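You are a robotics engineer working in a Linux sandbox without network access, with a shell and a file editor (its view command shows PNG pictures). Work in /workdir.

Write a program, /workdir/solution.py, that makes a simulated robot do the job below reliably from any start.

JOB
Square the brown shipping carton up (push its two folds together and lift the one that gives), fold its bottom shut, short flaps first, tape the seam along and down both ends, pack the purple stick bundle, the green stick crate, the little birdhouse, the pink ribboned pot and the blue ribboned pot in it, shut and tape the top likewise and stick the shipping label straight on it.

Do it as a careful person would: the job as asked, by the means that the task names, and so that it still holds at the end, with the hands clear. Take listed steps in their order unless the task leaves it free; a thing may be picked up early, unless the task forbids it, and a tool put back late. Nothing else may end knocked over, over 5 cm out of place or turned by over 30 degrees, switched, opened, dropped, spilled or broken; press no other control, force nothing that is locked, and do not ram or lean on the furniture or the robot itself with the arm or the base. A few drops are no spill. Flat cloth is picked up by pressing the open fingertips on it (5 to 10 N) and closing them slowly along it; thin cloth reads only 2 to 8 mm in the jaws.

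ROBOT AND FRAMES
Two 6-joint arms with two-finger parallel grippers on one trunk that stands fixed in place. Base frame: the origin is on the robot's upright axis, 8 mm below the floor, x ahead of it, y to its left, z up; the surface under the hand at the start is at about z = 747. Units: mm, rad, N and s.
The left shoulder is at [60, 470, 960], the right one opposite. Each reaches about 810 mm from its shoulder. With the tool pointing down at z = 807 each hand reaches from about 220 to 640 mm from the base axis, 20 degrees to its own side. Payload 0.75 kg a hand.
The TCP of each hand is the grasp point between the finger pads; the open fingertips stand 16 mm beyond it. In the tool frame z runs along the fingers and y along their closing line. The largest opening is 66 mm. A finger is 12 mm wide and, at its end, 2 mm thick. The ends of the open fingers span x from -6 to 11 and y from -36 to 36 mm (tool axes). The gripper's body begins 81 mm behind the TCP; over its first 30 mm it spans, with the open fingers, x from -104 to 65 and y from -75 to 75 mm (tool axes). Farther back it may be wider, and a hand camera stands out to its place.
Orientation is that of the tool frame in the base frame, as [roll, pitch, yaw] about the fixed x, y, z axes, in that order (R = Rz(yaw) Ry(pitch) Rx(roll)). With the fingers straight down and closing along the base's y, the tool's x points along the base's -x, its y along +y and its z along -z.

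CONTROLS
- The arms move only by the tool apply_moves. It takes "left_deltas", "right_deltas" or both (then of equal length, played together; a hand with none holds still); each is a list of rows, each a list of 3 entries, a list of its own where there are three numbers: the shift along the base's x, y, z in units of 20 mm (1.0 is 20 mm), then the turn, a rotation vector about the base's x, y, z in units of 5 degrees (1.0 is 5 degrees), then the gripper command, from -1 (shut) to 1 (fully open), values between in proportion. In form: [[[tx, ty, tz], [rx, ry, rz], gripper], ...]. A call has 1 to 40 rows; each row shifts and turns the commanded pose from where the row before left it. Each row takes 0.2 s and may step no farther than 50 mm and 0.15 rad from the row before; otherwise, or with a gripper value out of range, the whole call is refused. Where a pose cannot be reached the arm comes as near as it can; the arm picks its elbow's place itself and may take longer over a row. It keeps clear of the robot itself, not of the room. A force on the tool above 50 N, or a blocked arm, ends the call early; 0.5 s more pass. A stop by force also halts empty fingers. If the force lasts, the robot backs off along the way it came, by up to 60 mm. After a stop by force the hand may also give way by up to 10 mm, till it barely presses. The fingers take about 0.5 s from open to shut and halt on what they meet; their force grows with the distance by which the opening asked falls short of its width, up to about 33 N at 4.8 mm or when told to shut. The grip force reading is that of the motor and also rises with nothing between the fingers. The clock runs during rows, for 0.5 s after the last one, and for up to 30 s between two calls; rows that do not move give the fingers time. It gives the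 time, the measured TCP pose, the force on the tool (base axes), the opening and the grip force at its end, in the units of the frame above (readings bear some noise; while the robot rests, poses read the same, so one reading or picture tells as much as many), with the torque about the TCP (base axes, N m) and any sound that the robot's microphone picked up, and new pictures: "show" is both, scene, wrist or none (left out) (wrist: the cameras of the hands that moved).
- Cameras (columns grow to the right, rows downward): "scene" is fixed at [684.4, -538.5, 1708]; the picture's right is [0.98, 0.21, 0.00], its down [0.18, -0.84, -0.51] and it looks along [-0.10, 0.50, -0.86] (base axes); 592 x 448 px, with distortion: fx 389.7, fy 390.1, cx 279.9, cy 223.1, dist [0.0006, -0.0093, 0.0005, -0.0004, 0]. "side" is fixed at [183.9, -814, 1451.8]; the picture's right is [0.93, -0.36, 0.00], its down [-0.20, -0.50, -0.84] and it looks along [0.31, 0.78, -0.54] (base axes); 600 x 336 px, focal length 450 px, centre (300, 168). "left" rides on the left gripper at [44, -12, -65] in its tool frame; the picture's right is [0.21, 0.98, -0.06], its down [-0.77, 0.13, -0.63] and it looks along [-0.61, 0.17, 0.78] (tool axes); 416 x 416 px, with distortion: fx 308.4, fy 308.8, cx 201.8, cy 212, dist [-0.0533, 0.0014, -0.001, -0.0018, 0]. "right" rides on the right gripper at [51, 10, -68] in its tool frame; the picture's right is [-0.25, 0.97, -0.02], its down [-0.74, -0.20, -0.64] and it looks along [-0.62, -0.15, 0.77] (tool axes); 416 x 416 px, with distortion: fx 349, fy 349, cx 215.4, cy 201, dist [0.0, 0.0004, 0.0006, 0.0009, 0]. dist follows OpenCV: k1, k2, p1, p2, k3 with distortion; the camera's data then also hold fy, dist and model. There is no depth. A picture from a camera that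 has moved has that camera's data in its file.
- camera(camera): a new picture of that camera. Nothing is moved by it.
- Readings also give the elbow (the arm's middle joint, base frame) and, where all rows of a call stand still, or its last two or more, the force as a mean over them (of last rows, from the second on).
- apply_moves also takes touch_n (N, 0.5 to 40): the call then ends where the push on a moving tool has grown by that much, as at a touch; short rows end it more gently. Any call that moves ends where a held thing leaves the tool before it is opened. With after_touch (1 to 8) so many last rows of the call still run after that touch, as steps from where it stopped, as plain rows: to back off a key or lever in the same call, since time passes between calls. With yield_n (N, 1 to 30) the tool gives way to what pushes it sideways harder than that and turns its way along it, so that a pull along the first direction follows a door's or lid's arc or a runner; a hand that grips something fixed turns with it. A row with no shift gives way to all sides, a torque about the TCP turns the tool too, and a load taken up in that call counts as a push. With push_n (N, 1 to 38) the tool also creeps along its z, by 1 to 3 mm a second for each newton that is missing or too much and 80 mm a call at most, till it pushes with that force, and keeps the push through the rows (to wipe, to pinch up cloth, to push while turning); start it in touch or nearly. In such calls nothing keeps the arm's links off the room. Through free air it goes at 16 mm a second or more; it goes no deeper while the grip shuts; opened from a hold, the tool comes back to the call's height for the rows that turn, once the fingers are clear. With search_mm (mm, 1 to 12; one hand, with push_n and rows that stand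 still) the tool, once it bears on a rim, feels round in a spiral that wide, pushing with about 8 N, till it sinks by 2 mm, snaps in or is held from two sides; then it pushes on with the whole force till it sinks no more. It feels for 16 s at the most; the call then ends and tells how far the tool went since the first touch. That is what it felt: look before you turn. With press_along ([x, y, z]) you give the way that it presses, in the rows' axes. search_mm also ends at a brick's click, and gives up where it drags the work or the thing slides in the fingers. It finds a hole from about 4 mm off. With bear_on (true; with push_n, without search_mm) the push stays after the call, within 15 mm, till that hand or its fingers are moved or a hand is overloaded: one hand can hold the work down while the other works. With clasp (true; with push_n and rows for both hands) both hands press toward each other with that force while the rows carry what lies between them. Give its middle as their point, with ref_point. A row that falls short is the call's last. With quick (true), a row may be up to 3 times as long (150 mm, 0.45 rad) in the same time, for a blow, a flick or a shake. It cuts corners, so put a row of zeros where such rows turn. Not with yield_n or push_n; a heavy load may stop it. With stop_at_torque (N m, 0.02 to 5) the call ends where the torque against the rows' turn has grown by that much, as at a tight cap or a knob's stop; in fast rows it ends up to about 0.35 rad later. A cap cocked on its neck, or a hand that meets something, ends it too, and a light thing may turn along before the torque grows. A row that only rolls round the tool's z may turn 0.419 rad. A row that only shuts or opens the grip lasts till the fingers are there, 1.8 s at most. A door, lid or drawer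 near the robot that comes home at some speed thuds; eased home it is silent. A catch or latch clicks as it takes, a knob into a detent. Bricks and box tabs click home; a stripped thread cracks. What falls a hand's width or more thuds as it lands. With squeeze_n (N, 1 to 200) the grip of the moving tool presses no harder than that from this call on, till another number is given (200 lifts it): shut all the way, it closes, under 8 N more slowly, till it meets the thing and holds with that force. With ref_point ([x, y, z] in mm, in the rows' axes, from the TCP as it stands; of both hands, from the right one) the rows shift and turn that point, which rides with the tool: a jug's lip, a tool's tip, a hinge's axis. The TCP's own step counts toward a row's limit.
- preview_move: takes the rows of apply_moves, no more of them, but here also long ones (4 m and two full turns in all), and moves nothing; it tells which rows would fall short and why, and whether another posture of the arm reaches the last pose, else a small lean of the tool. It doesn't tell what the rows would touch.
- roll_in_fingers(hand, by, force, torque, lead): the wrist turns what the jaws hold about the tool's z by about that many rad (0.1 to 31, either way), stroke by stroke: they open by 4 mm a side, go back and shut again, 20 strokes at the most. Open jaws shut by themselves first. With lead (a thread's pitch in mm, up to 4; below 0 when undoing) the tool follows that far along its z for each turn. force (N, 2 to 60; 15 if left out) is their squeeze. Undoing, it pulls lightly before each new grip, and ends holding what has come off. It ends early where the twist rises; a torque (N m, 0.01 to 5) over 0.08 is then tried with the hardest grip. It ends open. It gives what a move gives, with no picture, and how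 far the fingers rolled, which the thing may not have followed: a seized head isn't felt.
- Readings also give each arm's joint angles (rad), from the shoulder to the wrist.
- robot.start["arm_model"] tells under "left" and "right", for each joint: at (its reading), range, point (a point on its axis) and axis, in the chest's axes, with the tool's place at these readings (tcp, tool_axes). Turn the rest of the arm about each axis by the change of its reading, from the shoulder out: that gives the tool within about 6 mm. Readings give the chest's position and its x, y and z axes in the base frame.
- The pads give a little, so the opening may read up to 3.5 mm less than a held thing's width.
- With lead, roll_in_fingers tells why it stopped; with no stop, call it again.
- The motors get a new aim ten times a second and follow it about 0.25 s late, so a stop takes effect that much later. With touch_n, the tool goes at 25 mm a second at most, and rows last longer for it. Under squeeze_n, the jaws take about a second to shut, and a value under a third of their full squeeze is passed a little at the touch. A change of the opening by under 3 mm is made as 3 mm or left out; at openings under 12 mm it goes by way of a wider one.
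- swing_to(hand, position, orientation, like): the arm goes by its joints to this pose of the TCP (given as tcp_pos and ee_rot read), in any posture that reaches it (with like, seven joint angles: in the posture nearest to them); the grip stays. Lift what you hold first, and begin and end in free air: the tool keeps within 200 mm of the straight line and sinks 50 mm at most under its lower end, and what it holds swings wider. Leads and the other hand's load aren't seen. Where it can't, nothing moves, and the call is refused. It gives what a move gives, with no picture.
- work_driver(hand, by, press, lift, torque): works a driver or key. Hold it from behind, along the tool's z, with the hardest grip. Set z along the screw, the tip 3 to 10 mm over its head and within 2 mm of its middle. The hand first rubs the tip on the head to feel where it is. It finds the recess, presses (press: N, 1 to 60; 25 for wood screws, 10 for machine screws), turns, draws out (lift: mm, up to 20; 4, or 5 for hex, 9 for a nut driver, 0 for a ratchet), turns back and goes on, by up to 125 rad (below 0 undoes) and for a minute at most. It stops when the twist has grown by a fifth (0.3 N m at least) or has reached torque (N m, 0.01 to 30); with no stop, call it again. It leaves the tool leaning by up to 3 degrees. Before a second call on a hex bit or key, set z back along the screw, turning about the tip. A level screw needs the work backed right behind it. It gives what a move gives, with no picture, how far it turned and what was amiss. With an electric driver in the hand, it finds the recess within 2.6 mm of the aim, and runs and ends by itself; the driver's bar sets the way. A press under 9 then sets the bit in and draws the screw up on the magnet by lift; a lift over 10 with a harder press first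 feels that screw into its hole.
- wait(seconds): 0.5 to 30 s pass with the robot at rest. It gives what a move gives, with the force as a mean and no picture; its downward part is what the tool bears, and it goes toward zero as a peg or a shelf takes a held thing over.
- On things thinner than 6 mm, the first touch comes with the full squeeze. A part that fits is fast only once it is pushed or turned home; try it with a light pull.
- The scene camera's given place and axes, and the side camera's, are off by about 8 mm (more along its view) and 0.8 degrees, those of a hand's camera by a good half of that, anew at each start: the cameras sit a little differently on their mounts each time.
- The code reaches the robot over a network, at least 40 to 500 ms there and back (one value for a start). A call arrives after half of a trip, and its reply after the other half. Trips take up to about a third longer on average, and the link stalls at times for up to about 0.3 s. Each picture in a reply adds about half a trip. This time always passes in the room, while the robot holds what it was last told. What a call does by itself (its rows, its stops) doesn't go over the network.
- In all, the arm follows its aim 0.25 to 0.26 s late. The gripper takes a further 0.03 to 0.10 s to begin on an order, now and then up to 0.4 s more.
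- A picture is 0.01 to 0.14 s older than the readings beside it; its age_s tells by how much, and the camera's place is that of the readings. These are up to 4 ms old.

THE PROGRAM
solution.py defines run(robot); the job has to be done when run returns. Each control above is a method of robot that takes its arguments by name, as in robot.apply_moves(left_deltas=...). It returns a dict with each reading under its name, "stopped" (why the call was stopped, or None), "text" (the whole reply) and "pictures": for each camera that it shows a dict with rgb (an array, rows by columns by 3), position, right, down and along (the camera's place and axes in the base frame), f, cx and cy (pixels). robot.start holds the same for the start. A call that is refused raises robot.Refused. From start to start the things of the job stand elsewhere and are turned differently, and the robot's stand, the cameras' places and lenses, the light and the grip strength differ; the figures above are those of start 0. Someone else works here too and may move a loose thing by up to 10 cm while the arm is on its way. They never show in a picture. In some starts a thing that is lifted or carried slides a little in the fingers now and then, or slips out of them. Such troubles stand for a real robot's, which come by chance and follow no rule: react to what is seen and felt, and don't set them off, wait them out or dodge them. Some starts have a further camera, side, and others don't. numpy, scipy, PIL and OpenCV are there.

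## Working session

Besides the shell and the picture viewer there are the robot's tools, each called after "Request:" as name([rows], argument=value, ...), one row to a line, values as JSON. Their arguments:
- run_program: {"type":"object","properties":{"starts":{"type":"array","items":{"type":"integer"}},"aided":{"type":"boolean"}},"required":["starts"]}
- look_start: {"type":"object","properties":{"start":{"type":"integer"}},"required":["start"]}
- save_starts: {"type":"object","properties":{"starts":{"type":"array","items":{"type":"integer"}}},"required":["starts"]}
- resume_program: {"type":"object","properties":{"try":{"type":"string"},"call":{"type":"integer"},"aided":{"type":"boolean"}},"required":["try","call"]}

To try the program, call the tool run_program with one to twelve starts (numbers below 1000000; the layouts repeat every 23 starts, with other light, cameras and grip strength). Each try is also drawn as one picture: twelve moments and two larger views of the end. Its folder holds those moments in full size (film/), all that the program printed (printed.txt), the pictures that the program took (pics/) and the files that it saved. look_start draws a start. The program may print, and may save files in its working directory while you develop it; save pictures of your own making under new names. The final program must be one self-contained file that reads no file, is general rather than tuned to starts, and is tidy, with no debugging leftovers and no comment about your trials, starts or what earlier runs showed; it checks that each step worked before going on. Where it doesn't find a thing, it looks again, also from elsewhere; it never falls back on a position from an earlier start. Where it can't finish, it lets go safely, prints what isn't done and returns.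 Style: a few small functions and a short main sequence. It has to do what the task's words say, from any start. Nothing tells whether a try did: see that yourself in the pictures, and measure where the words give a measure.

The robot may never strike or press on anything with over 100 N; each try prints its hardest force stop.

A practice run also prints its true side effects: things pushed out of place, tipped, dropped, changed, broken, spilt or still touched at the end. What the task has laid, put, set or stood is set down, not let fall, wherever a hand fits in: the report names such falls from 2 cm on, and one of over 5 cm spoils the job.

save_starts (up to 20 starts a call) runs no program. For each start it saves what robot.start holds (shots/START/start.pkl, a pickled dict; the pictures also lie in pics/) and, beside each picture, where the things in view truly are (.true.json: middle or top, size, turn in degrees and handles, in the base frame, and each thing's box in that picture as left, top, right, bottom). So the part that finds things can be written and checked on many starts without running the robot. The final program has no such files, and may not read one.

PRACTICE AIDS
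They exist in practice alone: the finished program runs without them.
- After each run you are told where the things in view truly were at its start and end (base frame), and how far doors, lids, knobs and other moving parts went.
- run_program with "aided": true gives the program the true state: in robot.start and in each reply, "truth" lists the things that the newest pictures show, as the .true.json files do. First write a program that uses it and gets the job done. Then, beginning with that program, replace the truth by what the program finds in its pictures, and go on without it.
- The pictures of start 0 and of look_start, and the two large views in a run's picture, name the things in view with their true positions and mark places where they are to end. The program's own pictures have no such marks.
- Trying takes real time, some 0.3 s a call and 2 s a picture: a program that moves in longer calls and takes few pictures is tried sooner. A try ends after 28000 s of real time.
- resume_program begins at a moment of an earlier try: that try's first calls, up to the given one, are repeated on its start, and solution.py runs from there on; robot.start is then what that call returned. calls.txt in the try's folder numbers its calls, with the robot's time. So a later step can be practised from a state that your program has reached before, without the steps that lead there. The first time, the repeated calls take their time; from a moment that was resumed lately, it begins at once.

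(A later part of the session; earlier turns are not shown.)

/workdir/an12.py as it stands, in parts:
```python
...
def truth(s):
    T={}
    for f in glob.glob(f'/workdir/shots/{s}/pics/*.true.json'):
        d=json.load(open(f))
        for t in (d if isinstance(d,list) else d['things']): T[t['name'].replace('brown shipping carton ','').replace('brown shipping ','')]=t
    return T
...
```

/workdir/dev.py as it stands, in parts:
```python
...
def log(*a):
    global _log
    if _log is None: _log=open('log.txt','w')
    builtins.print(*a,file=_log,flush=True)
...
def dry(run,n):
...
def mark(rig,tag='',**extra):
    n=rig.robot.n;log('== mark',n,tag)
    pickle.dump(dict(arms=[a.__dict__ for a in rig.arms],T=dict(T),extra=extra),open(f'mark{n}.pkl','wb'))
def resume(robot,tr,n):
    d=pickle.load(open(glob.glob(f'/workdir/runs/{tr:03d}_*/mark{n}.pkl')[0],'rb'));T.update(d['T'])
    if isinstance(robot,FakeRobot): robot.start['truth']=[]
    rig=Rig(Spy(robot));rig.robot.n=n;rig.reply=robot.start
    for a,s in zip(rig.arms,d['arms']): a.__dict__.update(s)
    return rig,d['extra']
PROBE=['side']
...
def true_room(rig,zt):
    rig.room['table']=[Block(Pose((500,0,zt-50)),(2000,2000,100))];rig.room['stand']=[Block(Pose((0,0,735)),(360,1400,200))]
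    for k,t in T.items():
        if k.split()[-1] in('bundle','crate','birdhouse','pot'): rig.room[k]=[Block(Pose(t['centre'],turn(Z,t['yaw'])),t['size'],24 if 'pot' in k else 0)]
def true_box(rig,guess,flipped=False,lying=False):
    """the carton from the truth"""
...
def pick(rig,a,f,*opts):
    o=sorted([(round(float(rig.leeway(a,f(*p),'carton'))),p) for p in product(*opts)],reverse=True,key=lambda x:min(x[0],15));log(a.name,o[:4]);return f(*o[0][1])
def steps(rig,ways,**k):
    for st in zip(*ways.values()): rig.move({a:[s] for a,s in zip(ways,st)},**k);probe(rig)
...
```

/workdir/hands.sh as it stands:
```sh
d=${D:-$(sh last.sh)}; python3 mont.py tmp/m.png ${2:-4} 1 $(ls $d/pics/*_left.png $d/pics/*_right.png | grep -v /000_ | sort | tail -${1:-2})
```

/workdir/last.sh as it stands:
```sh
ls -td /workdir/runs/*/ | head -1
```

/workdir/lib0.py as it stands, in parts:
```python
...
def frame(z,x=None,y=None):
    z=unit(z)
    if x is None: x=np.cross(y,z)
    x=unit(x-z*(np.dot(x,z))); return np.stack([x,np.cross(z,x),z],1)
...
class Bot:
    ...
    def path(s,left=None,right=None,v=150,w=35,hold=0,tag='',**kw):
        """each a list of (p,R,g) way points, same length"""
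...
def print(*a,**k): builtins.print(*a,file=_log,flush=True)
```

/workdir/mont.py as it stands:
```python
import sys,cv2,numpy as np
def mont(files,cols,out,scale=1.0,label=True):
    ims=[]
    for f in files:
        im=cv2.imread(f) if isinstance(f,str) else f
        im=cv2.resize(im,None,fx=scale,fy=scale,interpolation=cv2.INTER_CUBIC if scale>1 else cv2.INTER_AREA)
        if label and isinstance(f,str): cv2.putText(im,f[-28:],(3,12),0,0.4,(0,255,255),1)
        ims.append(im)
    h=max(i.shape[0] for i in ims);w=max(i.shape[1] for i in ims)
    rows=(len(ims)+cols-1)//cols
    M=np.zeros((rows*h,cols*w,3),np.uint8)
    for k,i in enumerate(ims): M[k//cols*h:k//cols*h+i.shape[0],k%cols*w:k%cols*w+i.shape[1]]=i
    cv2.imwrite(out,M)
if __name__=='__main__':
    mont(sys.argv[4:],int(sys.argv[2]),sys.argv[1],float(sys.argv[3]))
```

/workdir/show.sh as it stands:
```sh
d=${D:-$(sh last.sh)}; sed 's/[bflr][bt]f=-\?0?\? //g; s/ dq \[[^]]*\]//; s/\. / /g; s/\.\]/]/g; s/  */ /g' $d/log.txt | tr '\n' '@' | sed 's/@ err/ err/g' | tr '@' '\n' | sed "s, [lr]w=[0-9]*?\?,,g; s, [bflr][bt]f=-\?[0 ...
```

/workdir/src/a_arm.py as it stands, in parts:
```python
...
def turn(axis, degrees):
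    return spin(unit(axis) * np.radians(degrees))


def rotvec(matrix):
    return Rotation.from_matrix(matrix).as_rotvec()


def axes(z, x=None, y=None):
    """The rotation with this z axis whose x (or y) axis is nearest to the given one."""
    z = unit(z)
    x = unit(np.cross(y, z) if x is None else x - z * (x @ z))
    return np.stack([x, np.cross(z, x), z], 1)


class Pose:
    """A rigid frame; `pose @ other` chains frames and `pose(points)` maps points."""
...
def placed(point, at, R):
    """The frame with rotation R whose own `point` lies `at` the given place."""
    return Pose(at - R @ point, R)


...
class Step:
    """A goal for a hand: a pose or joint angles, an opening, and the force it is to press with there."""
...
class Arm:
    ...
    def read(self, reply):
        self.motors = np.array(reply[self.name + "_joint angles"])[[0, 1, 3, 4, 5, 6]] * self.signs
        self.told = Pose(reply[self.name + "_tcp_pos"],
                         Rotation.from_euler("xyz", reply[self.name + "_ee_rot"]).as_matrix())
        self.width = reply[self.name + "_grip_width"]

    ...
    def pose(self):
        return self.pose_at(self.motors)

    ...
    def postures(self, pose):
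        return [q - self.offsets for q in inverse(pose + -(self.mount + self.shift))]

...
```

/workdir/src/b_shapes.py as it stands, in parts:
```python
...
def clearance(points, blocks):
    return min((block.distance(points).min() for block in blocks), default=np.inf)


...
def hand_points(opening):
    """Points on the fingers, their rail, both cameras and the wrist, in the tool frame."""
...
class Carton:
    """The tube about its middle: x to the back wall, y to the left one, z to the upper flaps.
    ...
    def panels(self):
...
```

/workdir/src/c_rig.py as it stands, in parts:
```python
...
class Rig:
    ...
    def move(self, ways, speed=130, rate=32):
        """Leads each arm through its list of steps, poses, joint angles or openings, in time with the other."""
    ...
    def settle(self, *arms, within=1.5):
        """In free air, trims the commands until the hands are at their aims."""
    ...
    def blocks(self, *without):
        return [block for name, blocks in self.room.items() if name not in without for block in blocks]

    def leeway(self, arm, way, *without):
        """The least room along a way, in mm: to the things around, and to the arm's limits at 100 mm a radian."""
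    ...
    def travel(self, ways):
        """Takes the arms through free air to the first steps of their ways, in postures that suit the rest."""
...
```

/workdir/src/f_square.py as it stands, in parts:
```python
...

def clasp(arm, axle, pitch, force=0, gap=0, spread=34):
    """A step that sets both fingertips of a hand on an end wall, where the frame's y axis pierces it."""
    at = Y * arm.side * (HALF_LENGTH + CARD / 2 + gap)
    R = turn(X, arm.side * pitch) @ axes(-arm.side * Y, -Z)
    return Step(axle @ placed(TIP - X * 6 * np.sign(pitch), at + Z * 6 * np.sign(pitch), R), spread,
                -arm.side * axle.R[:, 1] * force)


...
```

Request:
resume_program(try="053_start19", call=202, aided=true)

```text
start 19: the program ran to its end; ended at 240 s after 68 calls; force stops 0; side effects: none; picture: runs/056_start19/film.png
truly, at the start (base frame, mm): brown shipping carton middle [426.0, 81.0, 737.0], turned -95.0 degrees; purple stick bundle middle [285.0, 307.0, 747.0], turned -72.0 degrees; brown shipping carton inside top [381.0, 85.0, 824.0], turned -95.0 degrees; green stick crate middle [371.0, 316.0, 751.0], turned -141.0 degrees; little birdhouse middle [620.0, -34.0, 766.0], turned -118.0 degrees; pink ribboned pot middle [599.0, 199.0, 766.0], turned 133.0 degrees; blue ribboned pot middle [535.0, 296.0, 766.0], turned -168.0 degrees; shipping label middle [673.0, -326.0, 811.0], turned -99.0 degrees; brown shipping carton back wall middle [411.0, -88.0, 747.0], turned to 178.0 degrees (shut 90.0, open 0.0); brown shipping carton back bottom flap middle [318.0, -80.0, 747.0], turned to 0.0 degrees (shut 90.0, open 0.0); brown shipping carton back top flap middle [505.0, -96.0, 747.0], turned to 0.0 degrees (shut 90.0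, open 0.0); red tape gun middle [426.0, -342.0, 764.0], turned 0.0 degrees; brown shipping carton front bottom flap middle [332.0, 89.0, 737.0], turned to 0.0 degrees (shut 90.0, open 0.0); brown shipping carton front top flap middle [519.0, 74.0, 737.0], turned to 0.0 degrees (shut 90.0, open 0.0); brown shipping carton left wall middle [428.0, 116.0, 744.0], turned to 2.0 degrees (shut 90.0, open 0.0); brown shipping carton left bottom flap middle [339.0, 124.0, 744.0], turned to 0.0 degrees (shut 90.0, open 0.0)
truly, at the end (base frame, mm): brown shipping carton middle [344.0, -106.0, 872.0], turned -45.0 degrees; purple stick bundle middle [285.0, 307.0, 747.0], turned -72.0 degrees; brown shipping carton inside top [405.0, -45.0, 916.0], turned -45.0 degrees; green stick crate middle [371.0, 316.0, 751.0], turned -141.0 degrees; little birdhouse middle [620.0, -34.0, 766.0], turned -118.0 degrees; pink ribboned pot middle [599.0, 199.0, 766.0], turned 133.0 degrees; blue ribboned pot middle [535.0, 296.0, 766.0], turned -168.0 degrees; shipping label middle [673.0, -326.0, 811.0], turned -99.0 degrees; brown shipping carton left wall middle [320.0, 41.0, 872.0], turned to 89.2 degrees (shut 90.0, open 0.0); brown shipping carton left bottom flap middle [350.0, 10.0, 919.0], turned to 90.0 degrees (shut 90.0, open 0.0); label feeder middle [698.0, -330.0, 773.0], turned -99.0 degrees; brown shipping carton left top flap middle [320.0, 41.0, 782.0], turned to -0.7 degrees (shut 90.0, open 0.0); brown shipping carton back bottom flap middle [438.0, -16.0, 922.0], turned to 90.3 degrees (shut 90.0, open 0.0); brown shipping carton front bottom flap middle [374.0, -76.0, 922.0], turned to 90.2 degrees (shut 90.0, open 0.0); brown shipping carton back wall middle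 [468.0, 15.0, 872.0], turned to 90.8 degrees (shut 90.0, open 0.0); red tape gun middle [425.0, -351.0, 764.0], turned 2.0 degrees
truly, parts that move: brown shipping carton back wall turns from 90 (shut) to 0 (open) degrees: 178 at the start, 90.8 to 178 on the way, 90.8 at the end; brown shipping carton back bottom flap turns from 90 (shut) to 0 (open) degrees: 0 at the start, 0 to 90.3 on the way, 90.3 at the end; brown shipping carton back top flap turns from 90 (shut) to 0 (open) degrees: 0 at the start, 0 to 0 on the way, 0 at the end; brown shipping carton front bottom flap turns from 90 (shut) to 0 (open) degrees: 0 at the start, 0 to 90.3 on the way, 90.2 at the end; brown shipping carton front top flap turns from 90 (shut) to 0 (open) degrees: 0 at the start, 0 to 0 on the way, 0 at the end; brown shipping carton left wall turns from 90 (shut) to 0 (open) degrees: 2 at the start, 2 to 89.2 on the way, 89.2 at the end; brown shipping carton left bottom flap turns from 90 (shut) to 0 (open) degrees: 0 at the start, 0 to 90 on the way, 90 at the end; brown shipping carton right bottom flap turns from 90 (shut) to 0 (open) degrees: 90 at the start, 90 to 90 on the way, 90 at the end
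```

```bash
cd /workdir && sh show.sh; sh hands.sh 2 2
```

```text
## 204 (-136, -48, -30, (4.5, 0)) [342, -105, 872] -46.0 90 bbf=90 fbf=90 lbf=90 rbf=90 bw=91 err [-5 -0 4] [ 0 -0 -3] [66.0, 21.8]
 roller [ -0.9 -137.5 -51.8]
 ~ 205 heard: rip
## 206 (-136, -25, -30, (4.5, 2)) [342, -105, 872] -46.0 90 bbf=90 fbf=90 lbf=90 rbf=90 bw=91 err [-5 -0 4] [-0 2 -0] [66.0, 21.8]
 roller [ 1.2 -135.3 -25.6]
 ~ 207 heard: rip
## 208 (-136, 0, -30, (3, 2)) [342, -105, 872] -46.0 90 bbf=90 fbf=90 lbf=90 rbf=90 bw=91 err [-5 -0 4] [-0 3 -0] [66.0, 21.8]
 roller [ 1.6 -135 -1.6]
## 210 (-136, 22, -30, (0, 2)) [342, -105, 872] -46.0 90 bbf=90 fbf=90 lbf=90 rbf=90 bw=91 err [-5 -1 3] [0 2 1] [66.0, 21.8]
 roller [ 1.9 -133.2 23.9]
## 212 (-118, 22, -30, (1, 1)) [342, -105, 872] -46.0 90 bbf=90 fbf=90 lbf=90 rbf=90 bw=91 err [-5 -1 3] [-1 2 -2] [66.0, 21.8]
 roller [ 0.6 -114.1 21 ]
 ~ 213 heard: rip
## 214 (-116, 15, -28, (1, -6)) [342, -105, 872] -46.0 90 bbf=90 fbf=90 lbf=90 rbf=90 bw=91 err [-5 -1 3] [-1 -0 -1] [66.0, 21.8]
 roller [ -1 -112.7 16.5]
 ~ 215 heard: rip
## 216 (-90, 15, -15, (2, -7)) [342, -105, 872] -46.0 90 bbf=90 fbf=90 lbf=90 rbf=90 bw=91 err [-5 -0 3] [-3 1 -2] [66.0, 21.8]
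 roller [ -2.5 -82.2 16 ]
 ~ 217 heard: rip, rip
## 218 (-50, 15, 0, (2, -7)) [342, -105, 872] -46.0 90 bbf=90 fbf=90 lbf=90 rbf=90 bw=91 err [-5 -0 3] [-3 -1 3] [66.0, 21.8]
 roller [ -2.4 -44.6 18.5]
 ~ 219 heard: rip, rip
## 220 (15, 15, 0, (2, -7)) [342, -105, 872] -46.0 90 bbf=90 fbf=90 lbf=90 rbf=90 bw=91 err [-5 -0 3] [-3 -0 2] [66.0, 21.8]
 roller [-1.7 20.8 17.3]
 gun True centre [ 3.5 -1.6 1.1] dip -1 swing -1
== mark 221 
## 223 aside [342, -105, 872] -46.0 90 bbf=90 fbf=90 lbf=90 rbf=90 bw=91 err [-2 -3 4] [-3 1 2] [66.0, 21.8]
== mark 223 
 ~ 224 heard: rip, rip
## 225 (70, 15, 15, (2, -7)) [342, -105, 872] -46.0 90 bbf=90 fbf=90 lbf=90 rbf=90 bw=91 err [-2 -3 4] [-2 1 3] [66.0, 21.8]
 roller [ 0.8 73.1 17.6]
 ~ 226 heard: rip, rip
## 227 (116, 15, 40, (2, -6)) [342, -105, 872] -46.0 90 bbf=90 fbf=90 lbf=90 rbf=90 bw=91 err [-2 -3 4] [-3 2 -0] [66.0, 21.8]
 roller [ 0.2 119.9 14.7]
## 229 (130, 15, 48, (2, 0)) [343, -105, 872] -45.0 90 bbf=90 fbf=90 lbf=90 rbf=90 bw=91 err [-2 -3 4] [-5 1 -3] [66.0, 21.8]
 roller [ -2.5 138.2 8.8]
## 231 (147, 12, 52, (2, 0)) [343, -105, 872] -45.0 90 bbf=90 fbf=90 lbf=90 rbf=90 bw=91 err [-2 -3 4] [-5 1 -3] [66.0, 21.8]
 roller [ -1.8 155.8 5.3]
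## 233 (147, -10, 55, (0, -2)) [343, -105, 872] -45.0 90 bbf=90 fbf=90 lbf=90 rbf=90 bw=91 err [-2 -3 4] [-0 0 -7] [66.0, 21.8]
 roller [ -1.4 151.2 -20.5]
## 235 (136, -12, 55, (-4, -2)) [344, -106, 872] -45.0 90 bbf=90 fbf=90 lbf=90 rbf=90 bw=91 err [-3 -3 3] [ 2 -1 -10] [66.0, 21.8]
 roller [ -1.9 136.8 -25.2]
 ~ 236 heard: rip
## 237 (136, -25, 55, (-4, -2)) [344, -106, 872] -45.0 90 bbf=90 fbf=90 lbf=90 rbf=90 bw=91 err [-3 -3 3] [ 2 -1 -8] [66.0, 21.8]
 roller [ -1.2 136.9 -35.7]
## 239 (136, -35, 55, (-4, -2)) [344, -106, 872] -45.0 90 bbf=90 fbf=90 lbf=90 rbf=90 bw=91 err [-3 -3 3] [ 2 -1 -8] [66.0, 21.8]
 roller [ -1.5 136.7 -46.2]
## 241 (136, -45, 55, (-4, -2)) [344, -106, 872] -45.0 90 bbf=90 fbf=90 lbf=90 rbf=90 bw=91 err [-3 -3 3] [ 3 -1 -9] [66.0, 21.8]
 roller [ -1.5 136.1 -56.6]
## 243 (136, -55, 55, (-4, -2)) [344, -106, 872] -45.0 90 bbf=90 fbf=90 lbf=90 rbf=90 bw=91 err [-3 -3 3] [ 3 -1 -8] [66.0, 21.8]
 roller [ -1.4 135.9 -65.8]
 gun True centre [ 2.3 -0.2 2.2] dip 0 swing -1
== mark 244 
## 246 (136, -55, 42, (-3, -3)) [344, -106, 872] -45.0 90 bbf=90 fbf=90 lbf=90 rbf=90 bw=91 err [-3 -3 3] [ -1 0 -10] [66.0, 21.8]
 roller [ -3.2 138.2 -65.4]
## 248 (170, -55, 42) [344, -106, 872] -45.0 90 bbf=90 fbf=90 lbf=90 rbf=90 bw=91 err [-2 -2 3] [-1 -0 -4] [66.0, 21.8]
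 roller [ -2 172.1 -60.2]
 gun True centre [2.8 0 1.3] dip 0 swing -1
== mark 249 
 ~ 251 heard: snap
right [(24, (0,)), (23, (30,)), (23, (60,)), (24, (90,))]
## 264 look [344, -106, 872] -45.0 90 bbf=90 fbf=90 lbf=90 rbf=90 bw=91
left [(25, (0,)), (24, (30,)), (24, (60,)), (23, (90,))]
## 268 look [344, -106, 872] -45.0 90 bbf=90 fbf=90 lbf=90 rbf=90? bw=91
 box moved [0.4 0.7 0.5] res 1.5 yaw 45 [406 -45.4 871 ] shear 1 [90.3 90 90.2 90 ]
== mark 270 
```

View /workdir/tmp/m.png

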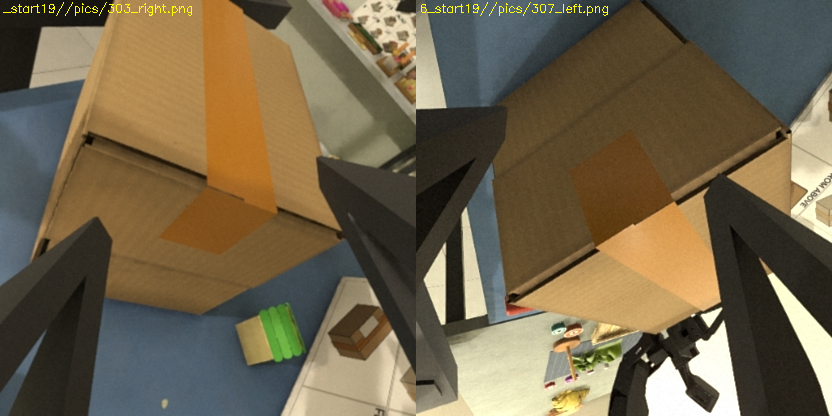

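```bash
cd /workdir && cp solution.py tmp/tape3.py && python3 - <<'E'
s=open('src/f_square.py').read()
i=s.index('def clasp(')
s=s[:i]+'''def clasp(arm, axle, pitch, force=0, gap=0):
    """A step that sets both fingertips of a hand on an end wall, where the frame's y axis pierces it."""
    at = Y * arm.side * (HALF_LENGTH + CARD / 2 + gap)
    R = turn(X, arm.side * pitch) @ axes(-arm.side * Y, Z)
    return Step(axle @ placed(TIP - X * 6 * np.sign(pitch), at - Z * 6 * np.sign(pitch), R), 50,
                -arm.side * axle.R[:, 1] * force)


def tumbling(arm, start, middle, end, roll, pitch, force=11):
    """The way of a hand that clasps the carton, rolls it over at the middle frame and sets it down."""
    first, last = (Pose((*frame.p[:2], middle.p[2] - 30), frame.R) for frame in (start, end))
    rows = [(start + Z * 110, pitch, 0, 30), (start, pitch, 0, 18), (start, pitch), (start, pitch, force), (first, pitch, force)]
    rows += [(middle @ Pose(R=turn(Y, angle)), 0, force) for angle in np.linspace(0, roll, 7)]
    rows += [(last, -pitch, force), (end + Z * 12, -pitch, force), (end + -Z * 3, -pitch, force), (end, -pitch),
             (end, -pitch, 0, 20), (end + Z * 160, -pitch, 0, 30)]
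    return [clasp(arm, *row) for row in rows]
'''
open('src/f_square.py','w').write(s)
E
cat > solution.py <<'E'
import sys; sys.path.insert(0,'/workdir')
from dev import *
PROBE[:]=['side']
@halting
def run(robot):
    rig,e=resume(robot,56,270);L,R=rig.arms;zt=735;true_room(rig,zt);box=e['box'];rig.room['carton']=box.panels()
    start=box.pose@Pose(-Z*14);end=Pose((400,-45,zt+52+14),turn(Z,38)@turn(Y,180))
    o=[]
    for x,y,yaw,roll,pitch in product((360,400),(-20,),(0,15),(180,-180),(25,35,45)):
        w={a:tumbling(a,start,Pose((x,y,zt+200),turn(Z,yaw)),end,roll,pitch) for a in rig.arms}
        l=[round(rig.leeway(a,w[a],'carton')) for a in rig.arms];o.append((min(l),w));log(x,y,yaw,roll,pitch,l)
if __name__=='__main__': dry(run,19)
E
python3 solution.py | paste - - -
python3 - <<'E'
from an12 import *
for s in range(23):
    T=truth(s);o=[]
    for k,t in sorted(T.items()):
        if k.split()[-1] in('bundle','crate','birdhouse','pot'):
            c=vec(*t['centre'][:2]);d=[np.linalg.norm(c-(60,470*i)) for i in(1,-1)]
            o.append(f"{k.split()[-1][:3]} {c[0]:.0f},{c[1]:.0f} {'LR'[np.argmin(d)]}{min(d):.0f}"+('!' if t.get('tilt') else ''))
    print(s,' | '.join(o))
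E
```

```text
360 -20 0 180 25 [-134, -33]	360 -20 0 180 35 [-133, -33]	360 -20 0 180 45 [-300, -33]
360 -20 0 -180 25 [-64, -32]	360 -20 0 -180 35 [-65, -32]	360 -20 0 -180 45 [-73, -32]
360 -20 15 180 25 [-87, -33]	360 -20 15 180 35 [-86, -33]	360 -20 15 180 45 [-300, -33]
360 -20 15 -180 25 [-40, -32]	360 -20 15 -180 35 [-42, -32]	360 -20 15 -180 45 [-46, -32]
400 -20 0 180 25 [-140, -33]	400 -20 0 180 35 [-139, -33]	400 -20 0 180 45 [-300, -33]
400 -20 0 -180 25 [-73, -32]	400 -20 0 -180 35 [-74, -32]	400 -20 0 -180 45 [-79, -32]
400 -20 15 180 25 [-96, -33]	400 -20 15 180 35 [-96, -33]	400 -20 15 180 45 [-300, -33]
400 -20 15 -180 25 [-48, -32]	400 -20 15 -180 35 [-49, -32]	400 -20 15 -180 45 [-52, -32]
		
0 pot 726,272 L695 | cra 339,274 L341 | bir 656,253 L634 | pot 431,319 L401 | bun 516,292 L490
1 pot 352,230 L378 | cra 583,216 L581 | bir 483,340 L443 | pot 639,305 L602 | bun 374,332 L343
2 pot 526,440 L467 | cra 447,301 L422 | bir 378,403 L325 | pot 431,450 L372 | bun 250,453 L191
3 pot 626,169 L641 | cra 330,310 L314 | bir 627,61 L699 | pot 587,408 L531 | bun 480,260 L470
4 pot 551,295 L521 | cra 397,299 L378 | bir 543,166 L571 | pot 657,175 L666 | bun 437,184 L473
5 pot 412,410 L357 | cra 353,312 L333 | bir 646,320 L605 | pot 451,269 L440 | bun 643,146 L667
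6 pot 606,-208 R606 | cra 484,112 L555 | bir 602,25 L701 | pot 617,179 L628 | bun 375,45 L529
7 pot 417,375 L369 | cra 441,288 L422 | bir 619,356 L571 | pot 545,378 L494 | bun 338,268 L344
8 pot 291,123 L417 | cra 577,159 L603 | bir 522,293 L495 | pot 514,184 L537 | bun 356,221 L387
9 pot 621,177 L633 | cra 449,122 L522 | bir 482,278 L464 | pot 349,119 L455 | bun 654,-129 R685
10 pot 325,216 L367 | cra 499,278 L479 | bir 406,254 L408 | pot 663,344 L616 | bun 347,356 L309
11 pot 675,170 L684 | cra 304,442 L246 | bir 466,471 L406 | pot 507,379 L456 | bun 642,385 L588
12 pot 479,243 L477 | cra 478,143 L531 | bir 693,225 L679 | pot 613,132 L648 | bun 348,142 L436
13 pot 548,270 L527 | cra 414,322 L384 | bir 365,420 L309 | pot 509,397 L455 | bun 652,373 L600
14 pot 613,141 L643 | cra 396,263 L395 | bir 528,343 L485 | pot 372,377 L326 | bun 316,257 L333
15 pot 523,345 L480 | cra 623,100 L674 | bir 326,334 L299 | pot 628,271 L602 | bun 391,466 L331
16 pot 604,122 L646 | cra 511,323 L474 | bir 654,341 L608 | pot 608,270 L583 | bun 402,236 L414
17 pot 416,310 L390 | cra 582,342 L537 | bir 645,234 L631 | pot 732,263 L703 | bun 526,286 L501
18 pot 405,358 L363 | cra 344,274 L345 | bir 615,180 L626 | pot 515,364 L467 | bun 492,294 L466
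19 pot 535,296 L506 | cra 371,316 L347 | bir 620,-34 R710 | pot 599,199 L603 | bun 285,307 L278
20 pot 614,267 L590 | cra 340,338 L310 | bir 537,339 L495 | pot 451,423 L394 | bun 251,405 L202
21 pot 637,122 L674 | cra 460,145 L515 | bir 517,250 L507 | pot 659,250 L638 | bun 361,184 L415
22 pot 658,209 L652 | cra 334,312 L316 | bir 543,334 L502 | pot 436,221 L451 | bun 542,223 L542
```

```bash
cd /workdir && cat > tmp/t.py <<'E'
import sys; sys.path.insert(0,'/workdir')
from dev import *
@halting
def run(robot):
    rig,e=resume(robot,56,270);L,R=rig.arms;zt=735;true_room(rig,zt);box=e['box'];rig.room['carton']=box.panels()
    start=box.pose@Pose(-Z*14);end=Pose((400,-45,zt+52+14),turn(Z,38)@turn(Y,180))
    w={a:tumbling(a,start,Pose((380,-20,zt+200),turn(Z,15)),end,-180,50) for a in rig.arms}
    for l,r in zip(*w.values()): log(*[np.degrees(a.postures(s.to)[0]).round().astype(int) for a,s in((L,l),(R,r))],*[round(clearance(s.to(hand_points(50)),rig.blocks('carton'))) for s in(l,r)])
if __name__=='__main__': dry(run,19)
E
python3 tmp/t.py
```

```text
[-66   3 112  28  31 139] [ 22  62  12  42 116  82] 150 194
[-65  16 118  60  16 105] [23 59 39 38 96 67] 40 115
[-64  19 114  54  16 112] [25 56 44 38 94 67] 41 114
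[-64  19 114  54  16 112] [25 56 44 38 94 67] 41 114
[-64  13 111  37  22 130] [25 54 39 39 99 71] 88 144
[ -35   23  135 -136   74  -17] [ 17  37 103  92  88  40] 65 90
[ -35   23  135 -136   74   13] [ 17  37 103  92  88  10] 64 92
[ -35   23  135 -136   74   43] [ 17  37 103  92  88 -20] 93 123
[ -35   23  135 -136   74   73] [ 17  37 103  92  88 -50] 102 124
[ -35   23  135 -136   74  103] [ 17  37 103  92  88 -80] 107 123
[ -35   23  135 -136   74  133] [  17   37  103   92   88 -110] 107 135
[ -35   23  135 -136   74  163] [  17   37  103   92   88 -140] 101 135
[-60  12 114  20  17 -26] [  24   44   59   39   88 -110] 116 158
[ -60   24  118   97    6 -103] [  24   51   64   40   79 -117] 52 72
[ -60   26  118  122    7 -128] [  24   52   64   40   77 -118] 44 57
[ -60   25  118  117    7 -124] [  24   52   64   40   78 -118] 45 60
[ -61   23  122  133    8 -140] [  22   53   62   40   80 -119] 35 60
[-61   1 115  15  26 -21] [  21   44   48   39   98 -105] 157 202
```

```bash
cd /workdir && python3 - <<'E'
s=open('src/f_square.py').read()
i=s.index('def clasp(')
s=s[:i]+'''def tumbling(side, start, middle, end, roll, pitch, facing, force=11):
    """The way of a hand that clasps the carton by an end wall, rolls it over at the middle frame and sets it down."""
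    def clasp(axle, tilt, push=0, gap=0):
        R = turn(X, side * tilt) @ axes(-side * Y, Z * facing)
        edge = 6 * np.sign(tilt)
        grip = placed(TIP - X * facing * edge, vec(0, side * (HALF_LENGTH + CARD / 2 + gap), -edge), R)
        return Step(axle @ grip, 50, -side * axle.R[:, 1] * push)

    first, last = (Pose((*frame.p[:2], middle.p[2] - 30), frame.R) for frame in (start, end))
    rows = [(start + Z * 90, pitch, 0, 25), (start, pitch, 0, 18), (start, pitch), (start, pitch, force), (first, pitch, force)]
    rows += [(middle @ Pose(R=turn(Y, angle)), 0, force) for angle in np.linspace(0, roll, 7)]
    rows += [(last, -pitch, force), (end + Z * 12, -pitch, force), (end + -Z * 3, -pitch, force), (end, -pitch),
             (end, -pitch, 0, 20), (end + Z * 150, -pitch, 0, 25)]
    return [clasp(*row) for row in rows]
'''
open('src/f_square.py','w').write(s)
E
cat > solution.py <<'E'
import sys; sys.path.insert(0,'/workdir')
from dev import *
PROBE[:]=['side']
@halting
def run(robot):
    rig,e=resume(robot,56,270);L,R=rig.arms;zt=735;true_room(rig,zt);box=e['box'];rig.room['carton']=box.panels()
    start=box.pose@Pose(-Z*14);end=Pose((400,-45,zt+52+14),turn(Z,38)@turn(Y,180))
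    o=[]
    for x,y,yaw,roll in product((380,),(-20,),(15,),(180,-180)):
        w={a:pick(rig,a,lambda *p:tumbling(a.side,start,Pose((x,y,zt+200),turn(Z,yaw)),end,roll,*p),(25,35,50,60),(1,-1)) for a in rig.arms}
        l=[round(rig.leeway(a,w[a],'carton')) for a in rig.arms];o.append((min(l),w));log(x,y,yaw,roll,l)
    w=max(o,key=lambda x:x[0])[1]
    rig.travel(w);rig.move({a:x[1:2] for a,x in w.items()});rig.settle(L,R)
    steps(rig,{a:x[2:4] for a,x in w.items()},speed=30)
    steps(rig,{a:x[4:] for a,x in w.items()},speed=70,rate=25)
    box=true_box(rig,Carton(Pose((400,-45,zt+52),turn(Z,38))),True);mark(rig,box=box)
if __name__=='__main__': dry(run,19)
E
python3 solution.py | head -8
```

```text
left [(-1, (50, 1)), (-22, (50, -1)), (-44, (25, -1)), (-46, (35, -1))]
right [(-9, (60, -1)), (-14, (60, 1)), (-32, (25, -1)), (-32, (35, -1))]
380 -20 15 180 [-1, -9]
left [(-1, (60, 1)), (-16, (50, -1)), (-22, (50, 1)), (-44, (25, 1))]
right [(-9, (60, 1)), (-14, (60, -1)), (-32, (25, 1)), (-32, (35, 1))]
380 -20 15 -180 [-1, -9]
   q  [-64.  19. 114.  54.  16. 112.] [  28.   52.   49.   29.   88. -111.]
   q  [-64.  19. 114.  54.  16. 112.] [  28.   52.   49.   29.   88. -111.]
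```

Request:
resume_program(try="056_start19", call=270, aided=true)

```text
start 19: the program ran to its end; ended at 261 s after 19 calls; force stops 0; side effects: none; picture: runs/057_start19/film.png
truly, at the start (base frame, mm): brown shipping carton middle [426.0, 81.0, 737.0], turned -95.0 degrees; purple stick bundle middle [285.0, 307.0, 747.0], turned -72.0 degrees; brown shipping carton inside top [381.0, 85.0, 824.0], turned -95.0 degrees; green stick crate middle [371.0, 316.0, 751.0], turned -141.0 degrees; little birdhouse middle [620.0, -34.0, 766.0], turned -118.0 degrees; pink ribboned pot middle [599.0, 199.0, 766.0], turned 133.0 degrees; blue ribboned pot middle [535.0, 296.0, 766.0], turned -168.0 degrees; shipping label middle [673.0, -326.0, 811.0], turned -99.0 degrees; brown shipping carton back wall middle [411.0, -88.0, 747.0], turned to 178.0 degrees (shut 90.0, open 0.0); brown shipping carton back bottom flap middle [318.0, -80.0, 747.0], turned to 0.0 degrees (shut 90.0, open 0.0); brown shipping carton back top flap middle [505.0, -96.0, 747.0], turned to 0.0 degrees (shut 90.0, open 0.0); red tape gun middle [426.0, -342.0, 764.0], turned 0.0 degrees; brown shipping carton front bottom flap middle [332.0, 89.0, 737.0], turned to 0.0 degrees (shut 90.0, open 0.0); brown shipping carton front top flap middle [519.0, 74.0, 737.0], turned to 0.0 degrees (shut 90.0, open 0.0); brown shipping carton left wall middle [428.0, 116.0, 744.0], turned to 2.0 degrees (shut 90.0, open 0.0); brown shipping carton left bottom flap middle [339.0, 124.0, 744.0], turned to 0.0 degrees (shut 90.0, open 0.0)
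truly, at the end (base frame, mm): brown shipping carton middle [364.0, -122.0, 872.0], turned -43.0 degrees; purple stick bundle middle [285.0, 307.0, 747.0], turned -72.0 degrees; brown shipping carton inside top [423.0, -59.0, 916.0], turned -43.0 degrees; green stick crate middle [371.0, 316.0, 751.0], turned -141.0 degrees; little birdhouse middle [620.0, -34.0, 766.0], turned -118.0 degrees; pink ribboned pot middle [599.0, 199.0, 766.0], turned 133.0 degrees; blue ribboned pot middle [535.0, 296.0, 766.0], turned -168.0 degrees; shipping label middle [673.0, -326.0, 811.0], turned -99.0 degrees; brown shipping carton left bottom flap middle [366.0, -6.0, 919.0], turned to 90.0 degrees (shut 90.0, open 0.0); brown shipping carton left wall middle [335.0, 24.0, 872.0], turned to 89.2 degrees (shut 90.0, open 0.0); brown shipping carton right bottom flap middle [482.0, -113.0, 919.0], turned to 90.0 degrees (shut 90.0, open 0.0); brown shipping carton right wall middle [513.0, -142.0, 872.0], turned to 89.2 degrees (shut 90.0, open 0.0); brown shipping carton back bottom flap middle [454.0, -28.0, 922.0], turned to 90.3 degrees (shut 90.0, open 0.0); brown shipping carton front bottom flap middle [393.0, -90.0, 922.0], turned to 90.2 degrees (shut 90.0, open 0.0); brown shipping carton left top flap middle [334.0, 24.0, 782.0], turned to -0.7 degrees (shut 90.0, open 0.0); brown shipping carton back wall middle [484.0, 3.0, 872.0], turned to 90.8 degrees (shut 90.0, open 0.0)
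truly, parts that move: brown shipping carton back wall turns from 90 (shut) to 0 (open) degrees: 178 at the start, 90.8 to 178 on the way, 90.8 at the end; brown shipping carton back bottom flap turns from 90 (shut) to 0 (open) degrees: 0 at the start, 0 to 90.3 on the way, 90.3 at the end; brown shipping carton back top flap turns from 90 (shut) to 0 (open) degrees: 0 at the start, 0 to 0 on the way, 0 at the end; brown shipping carton front bottom flap turns from 90 (shut) to 0 (open) degrees: 0 at the start, 0 to 90.3 on the way, 90.2 at the end; brown shipping carton front top flap turns from 90 (shut) to 0 (open) degrees: 0 at the start, 0 to 0.1 on the way, 0.1 at the end; brown shipping carton left wall turns from 90 (shut) to 0 (open) degrees: 2 at the start, 2 to 89.2 on the way, 89.2 at the end; brown shipping carton left bottom flap turns from 90 (shut) to 0 (open) degrees: 0 at the start, 0 to 90 on the way, 90 at the end; brown shipping carton right bottom flap turns from 90 (shut) to 0 (open) degrees: 90 at the start, 90 to 90 on the way, 90 at the end
```

```bash
cd /workdir && sh show.sh | tail -n +7
```

```text
 ~ 271 right hand out of reach, approached as far as the arm can: row 4 (row 4: joint 6 at its end (1 is at the shoulder); short by 3.0 mm and 0.052 rad)
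 ~ 273 right hand out of reach, approached as far as the arm can: row 1 (row 1: joint 6 at its end (1 is at the shoulder); short by 17.0 mm and 0.14 rad)
 ~ 279 right hand out of reach, approached as far as the arm can: row 1 (row 1: joint 5 at its end (1 is at the shoulder); short by 26.0 mm and 0.14 rad)
 ~ 280 right hand out of reach, approached as far as the arm can: row 1 (row 1: joint 5 at its end (1 is at the shoulder); short by 24.0 mm and 0.14 rad)
 ~ 281 right hand out of reach, approached as far as the arm can: row 1 (row 1: joint 5 at its end (1 is at the shoulder); short by 28.0 mm and 0.14 rad)
 ~ 282 right hand out of reach, approached as far as the arm can: row 1 (row 1: joint 5 at its end (1 is at the shoulder); short by 32.0 mm and 0.14 rad)
 ~ 283 right hand out of reach, approached as far as the arm can: row 1 (row 1: joint 5 at its end (1 is at the shoulder); short by 37.0 mm and 0.14 rad)
 ~ 284 left hand out of reach, approached as far as the arm can: row 1 (row 1: the arm can't take that pose from this posture; short by 7.0 mm and 0.035 rad)
 ~ 284 right hand out of reach, approached as far as the arm can: row 1 (row 1: joint 5 at its end (1 is at the shoulder); short by 36.0 mm and 0.14 rad)
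## 285 [346, -103, 872] -47.0 90 bbf=90 fbf=90 lbf=90 rbf=90 bw=91? err [-35 -21 -19] [-18 -12 114] [50.2, 49.2]
 ~ 286 right hand out of reach, approached as far as the arm can: row 1 (row 1: joint 5 at its end (1 is at the shoulder); short by 34.0 mm and 0.14 rad)
## 287 [348, -104, 872] -47.0 90 bbf=90 fbf=90 lbf=90 rbf=90 bw=91? err [-34 -23 -17] [-18 -11 115] [50.2, 49.2]
## 289 [364, -122, 872] -43.0 90 bbf=90 fbf=90 lbf=90 rbf=90 bw=91 err [11 -6 48] [ 56 -22 92] [50.2, 49.8]
HALT Trouble('the left arm cannot reach [344 115 935]') [16, 15, 115, 45, 226]
```

View /workdir/tmp/m.png

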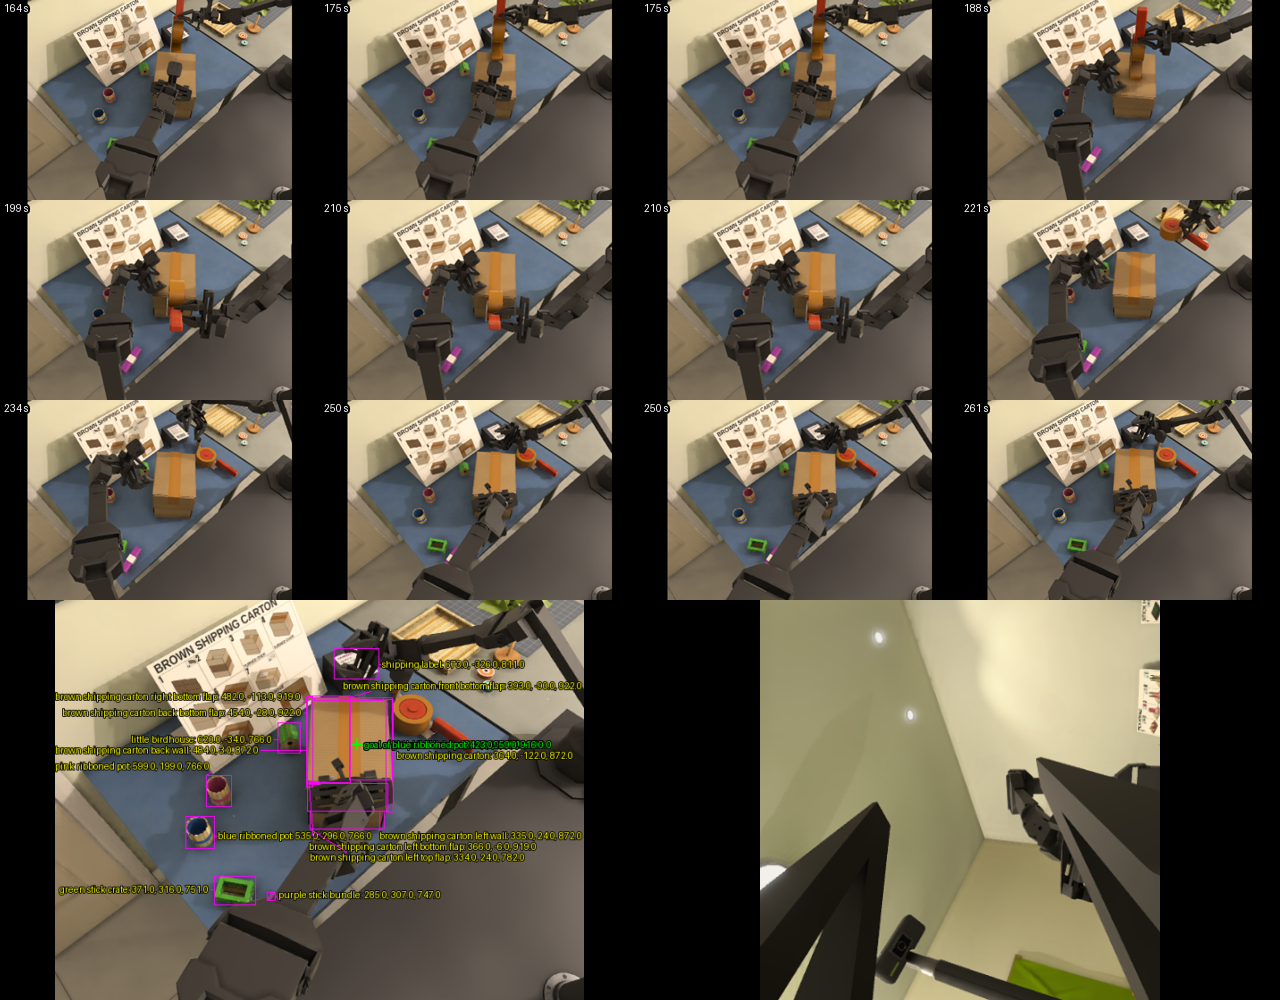

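```bash
cd /workdir && sed -n 268,290p runs/057_start19/calls.txt | cut -c1-150; python3 - <<'E'
from dev import *
for f in ['runs/056_start19/c270_side.pkl','runs/057_start19/c285_side.pkl','runs/057_start19/c289_side.pkl']:
    r=pickle.load(open(f,'rb'))['read'];print([np.degrees(Arm(a,r).motors).round() for a in('left','right')])
d=pickle.load(open('runs/056_start19/mark270.pkl','rb'));print([(np.degrees(a['aim']).round(),a['sure']) for a in d['arms']])
print(r['text'][-900:])
s=pickle.load(open('shots/19/start.pkl','rb'));print(s['arm_model']['right'])
E
```

```text
268 240.0 s camera
269 240.1 s camera
270 240.2 s camera
271 242.1 s apply_moves
272 243.7 s swing_to
273 245.0 s apply_moves
274 250.0 s swing_to
275 250.8 s apply_moves
276 251.7 s apply_moves
277 252.5 s apply_moves
278 253.2 s apply_moves
279 254.0 s apply_moves
280 254.8 s apply_moves
281 255.7 s apply_moves
282 256.5 s apply_moves
283 257.2 s apply_moves
284 258.4 s apply_moves
285 258.5 s camera
286 259.4 s apply_moves
287 259.4 s camera
288 260.8 s apply_moves
289 260.9 s camera
[array([-67.,   8., 104.,  22.,  54.,  16.]), array([   7.,   39.,  103.,  134.,   55., -145.])]
[array([-65.,  21., 117.,  42.,   3., 117.]), array([  18.,   48.,   88.,  -67., -104.,  -45.])]
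[array([-65.,   9., 111.,  50.,  21., 108.]), array([ 15.,  52.,  74., -61., -98., -39.])]
[(array([-67.,   8., 104.,  22.,  55.,  16.]), True), (array([ 10.,  50.,  68.,  83., 100.,  45.]), True)]
clock: 260.8
left_tcp_pos: [326.6, 39.8, 962.6]
left_ee_rot: [2.983, -0.827, -0.529]
left_contact_force: [0.5, 2.0, -7.7]
left_wrist_torque: [-0.28, -0.03, -0.27]
left_grip_width: 50.2
left_grip_force: 0.2
left_joint angles: [1.126, 0.157, 0.0, 1.941, -0.881, 0.368, -1.888]
left_elbow: [105.8, 375.2, 1247.0]
right_tcp_pos: [546.9, -160.5, 1014.6]
right_ee_rot: [-1.087, -0.03, 0.047]
right_contact_force: [-15.3, -4.5, 5.4]
right_wrist_torque: [0.01, -0.11, 0.25]
right_grip_width: 49.8
right_grip_force: 0.1
right_joint angles: [0.26, 0.906, 0.0, 1.295, -1.068, -1.703, -0.679]
right_elbow: [324.1, -400.0, 1098.1]
left joints allow a turn about the tool's z of: [1.047, -4.887]
right joints allow a turn about the tool's z of: [3.665, -2.269]
chest position: [0.1, -0.0, 960.0]
chest axes: [[1.0, 0.0, 0.0], [0.0, 1.0, 0.0], [0.0, 0.0, 1.0]]
{'at': [0.80704, 0.5154, 0.0, 1.14511, 0.00035, 1.49435, 0.80407], 'range': [[-3.05433, 3.05433], [-1.81514, 1.22173], [0.0, 0.0], [0.03491, 3.10669], [-3.05433, 3.05433], [-1.8326, 2.19911], [-3.05433, 3.05433]], 'point': [[60.0, -470.0, -48.0], [60.0, -470.0, 0.0], [60.0, -470.0, 0.0], [198.1, -325.8, 231.7], [335.9, -181.9, 213.8], [404.7, -110.0, 204.8], [403.8, -110.9, 100.1]], 'axis': [[0.0, 0.0, 1.0], [-0.7223, 0.6916, 0.0], [0.0, 0.0, 0.0], [-0.7223, 0.6916, 0.0], [0.6888, 0.7194, -0.0895], [-0.7223, 0.6916, 0.0003], [-0.0093, -0.0093, -0.9999]], 'slides': [False, False, False, False, False, False, False], 'tcp': [402.9, -111.8, 5.1], 'tool_axes': [[-1.0, -0.0021, 0.0086], [-0.0022, 1.0, -0.0092], [-0.0086, -0.0093, -0.9999]]}
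```

```bash
cd /workdir && sed -n 249,268p runs/056_start19/calls.txt | tr '\n' ';'; python3 - <<'E'
from dev import *
for f in sorted(glob.glob('runs/056_start19/c2[46]*.pkl'))[-6:]:
    r=pickle.load(open(f,'rb'))['read'];print(f,[np.degrees(Arm(a,r).motors).round() for a in('left','right')],r['right_tcp_pos'],r['clock'])
d=pickle.load(open('runs/056_start19/mark270.pkl','rb'));a=d['arms'][1];print(np.degrees(a['motors']),a['command'].p,a['told'].p,np.degrees(a['trim']),np.degrees(rotvec(a['command'].R@a['told'].R.T)))
E
grep -c reach runs/056_start19/log.txt
```

```text
249 210.3 s camera;250 212.9 s apply_moves;251 214.4 s apply_moves;252 216.6 s apply_moves;253 217.9 s swing_to;254 220.6 s apply_moves;255 221.4 s apply_moves;256 222.2 s apply_moves;257 225.9 s apply_moves;258 231.2 s apply_moves;259 232.0 s swing_to;260 232.8 s apply_moves;261 233.6 s apply_moves;262 234.4 s apply_moves;263 235.1 s apply_moves;264 235.2 s camera;265 238.4 s apply_moves;266 239.2 s swing_to;267 240.0 s apply_moves;268 240.0 s camera;runs/056_start19/c246_side.pkl [array([-37.,  33.,  79., -55.,  62.,  93.]), array([ 85.,  29.,  97.,  58., -53., -85.])] [240.4, 106.1, 1014.2] 208.4
runs/056_start19/c248_side.pkl [array([-36.,  33.,  79., -55.,  62.,  94.]), array([ 89.,  32.,  90.,  63., -54., -91.])] [217.4, 129.9, 1019.7] 210.1
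runs/056_start19/c249_right.pkl [array([-36.,  33.,  79., -55.,  62.,  94.]), array([ 89.,  32.,  90.,  63., -54., -91.])] [217.4, 129.9, 1019.7] 210.1
runs/056_start19/c264_right.pkl [array([-30.,  21.,  80., -50.,  73.,  88.]), array([  9.,  48.,  58.,  67., 106.,  16.])] [502.9, -217.8, 974.4] 235.1
runs/056_start19/c268_left.pkl [array([-67.,   8., 104.,  22.,  54.,  16.]), array([   7.,   39.,  103.,  134.,   55., -145.])] [619.0, -279.8, 893.1] 240.0
runs/056_start19/c269_scene.pkl [array([-67.,   8., 104.,  22.,  54.,  16.]), array([   7.,   39.,  103.,  134.,   55., -145.])] [619.0, -279.8, 893.1] 240.0
[   7.4   39.3  103.4  134.4   54.6 -144.7] [ 620.8 -278.8  899.4] [ 619.  -279.8  893.1] [ -2.7  38.7   7.6  68.6 -12.2 139.2] [ 0.6 -1.1 -0.1]
0
```

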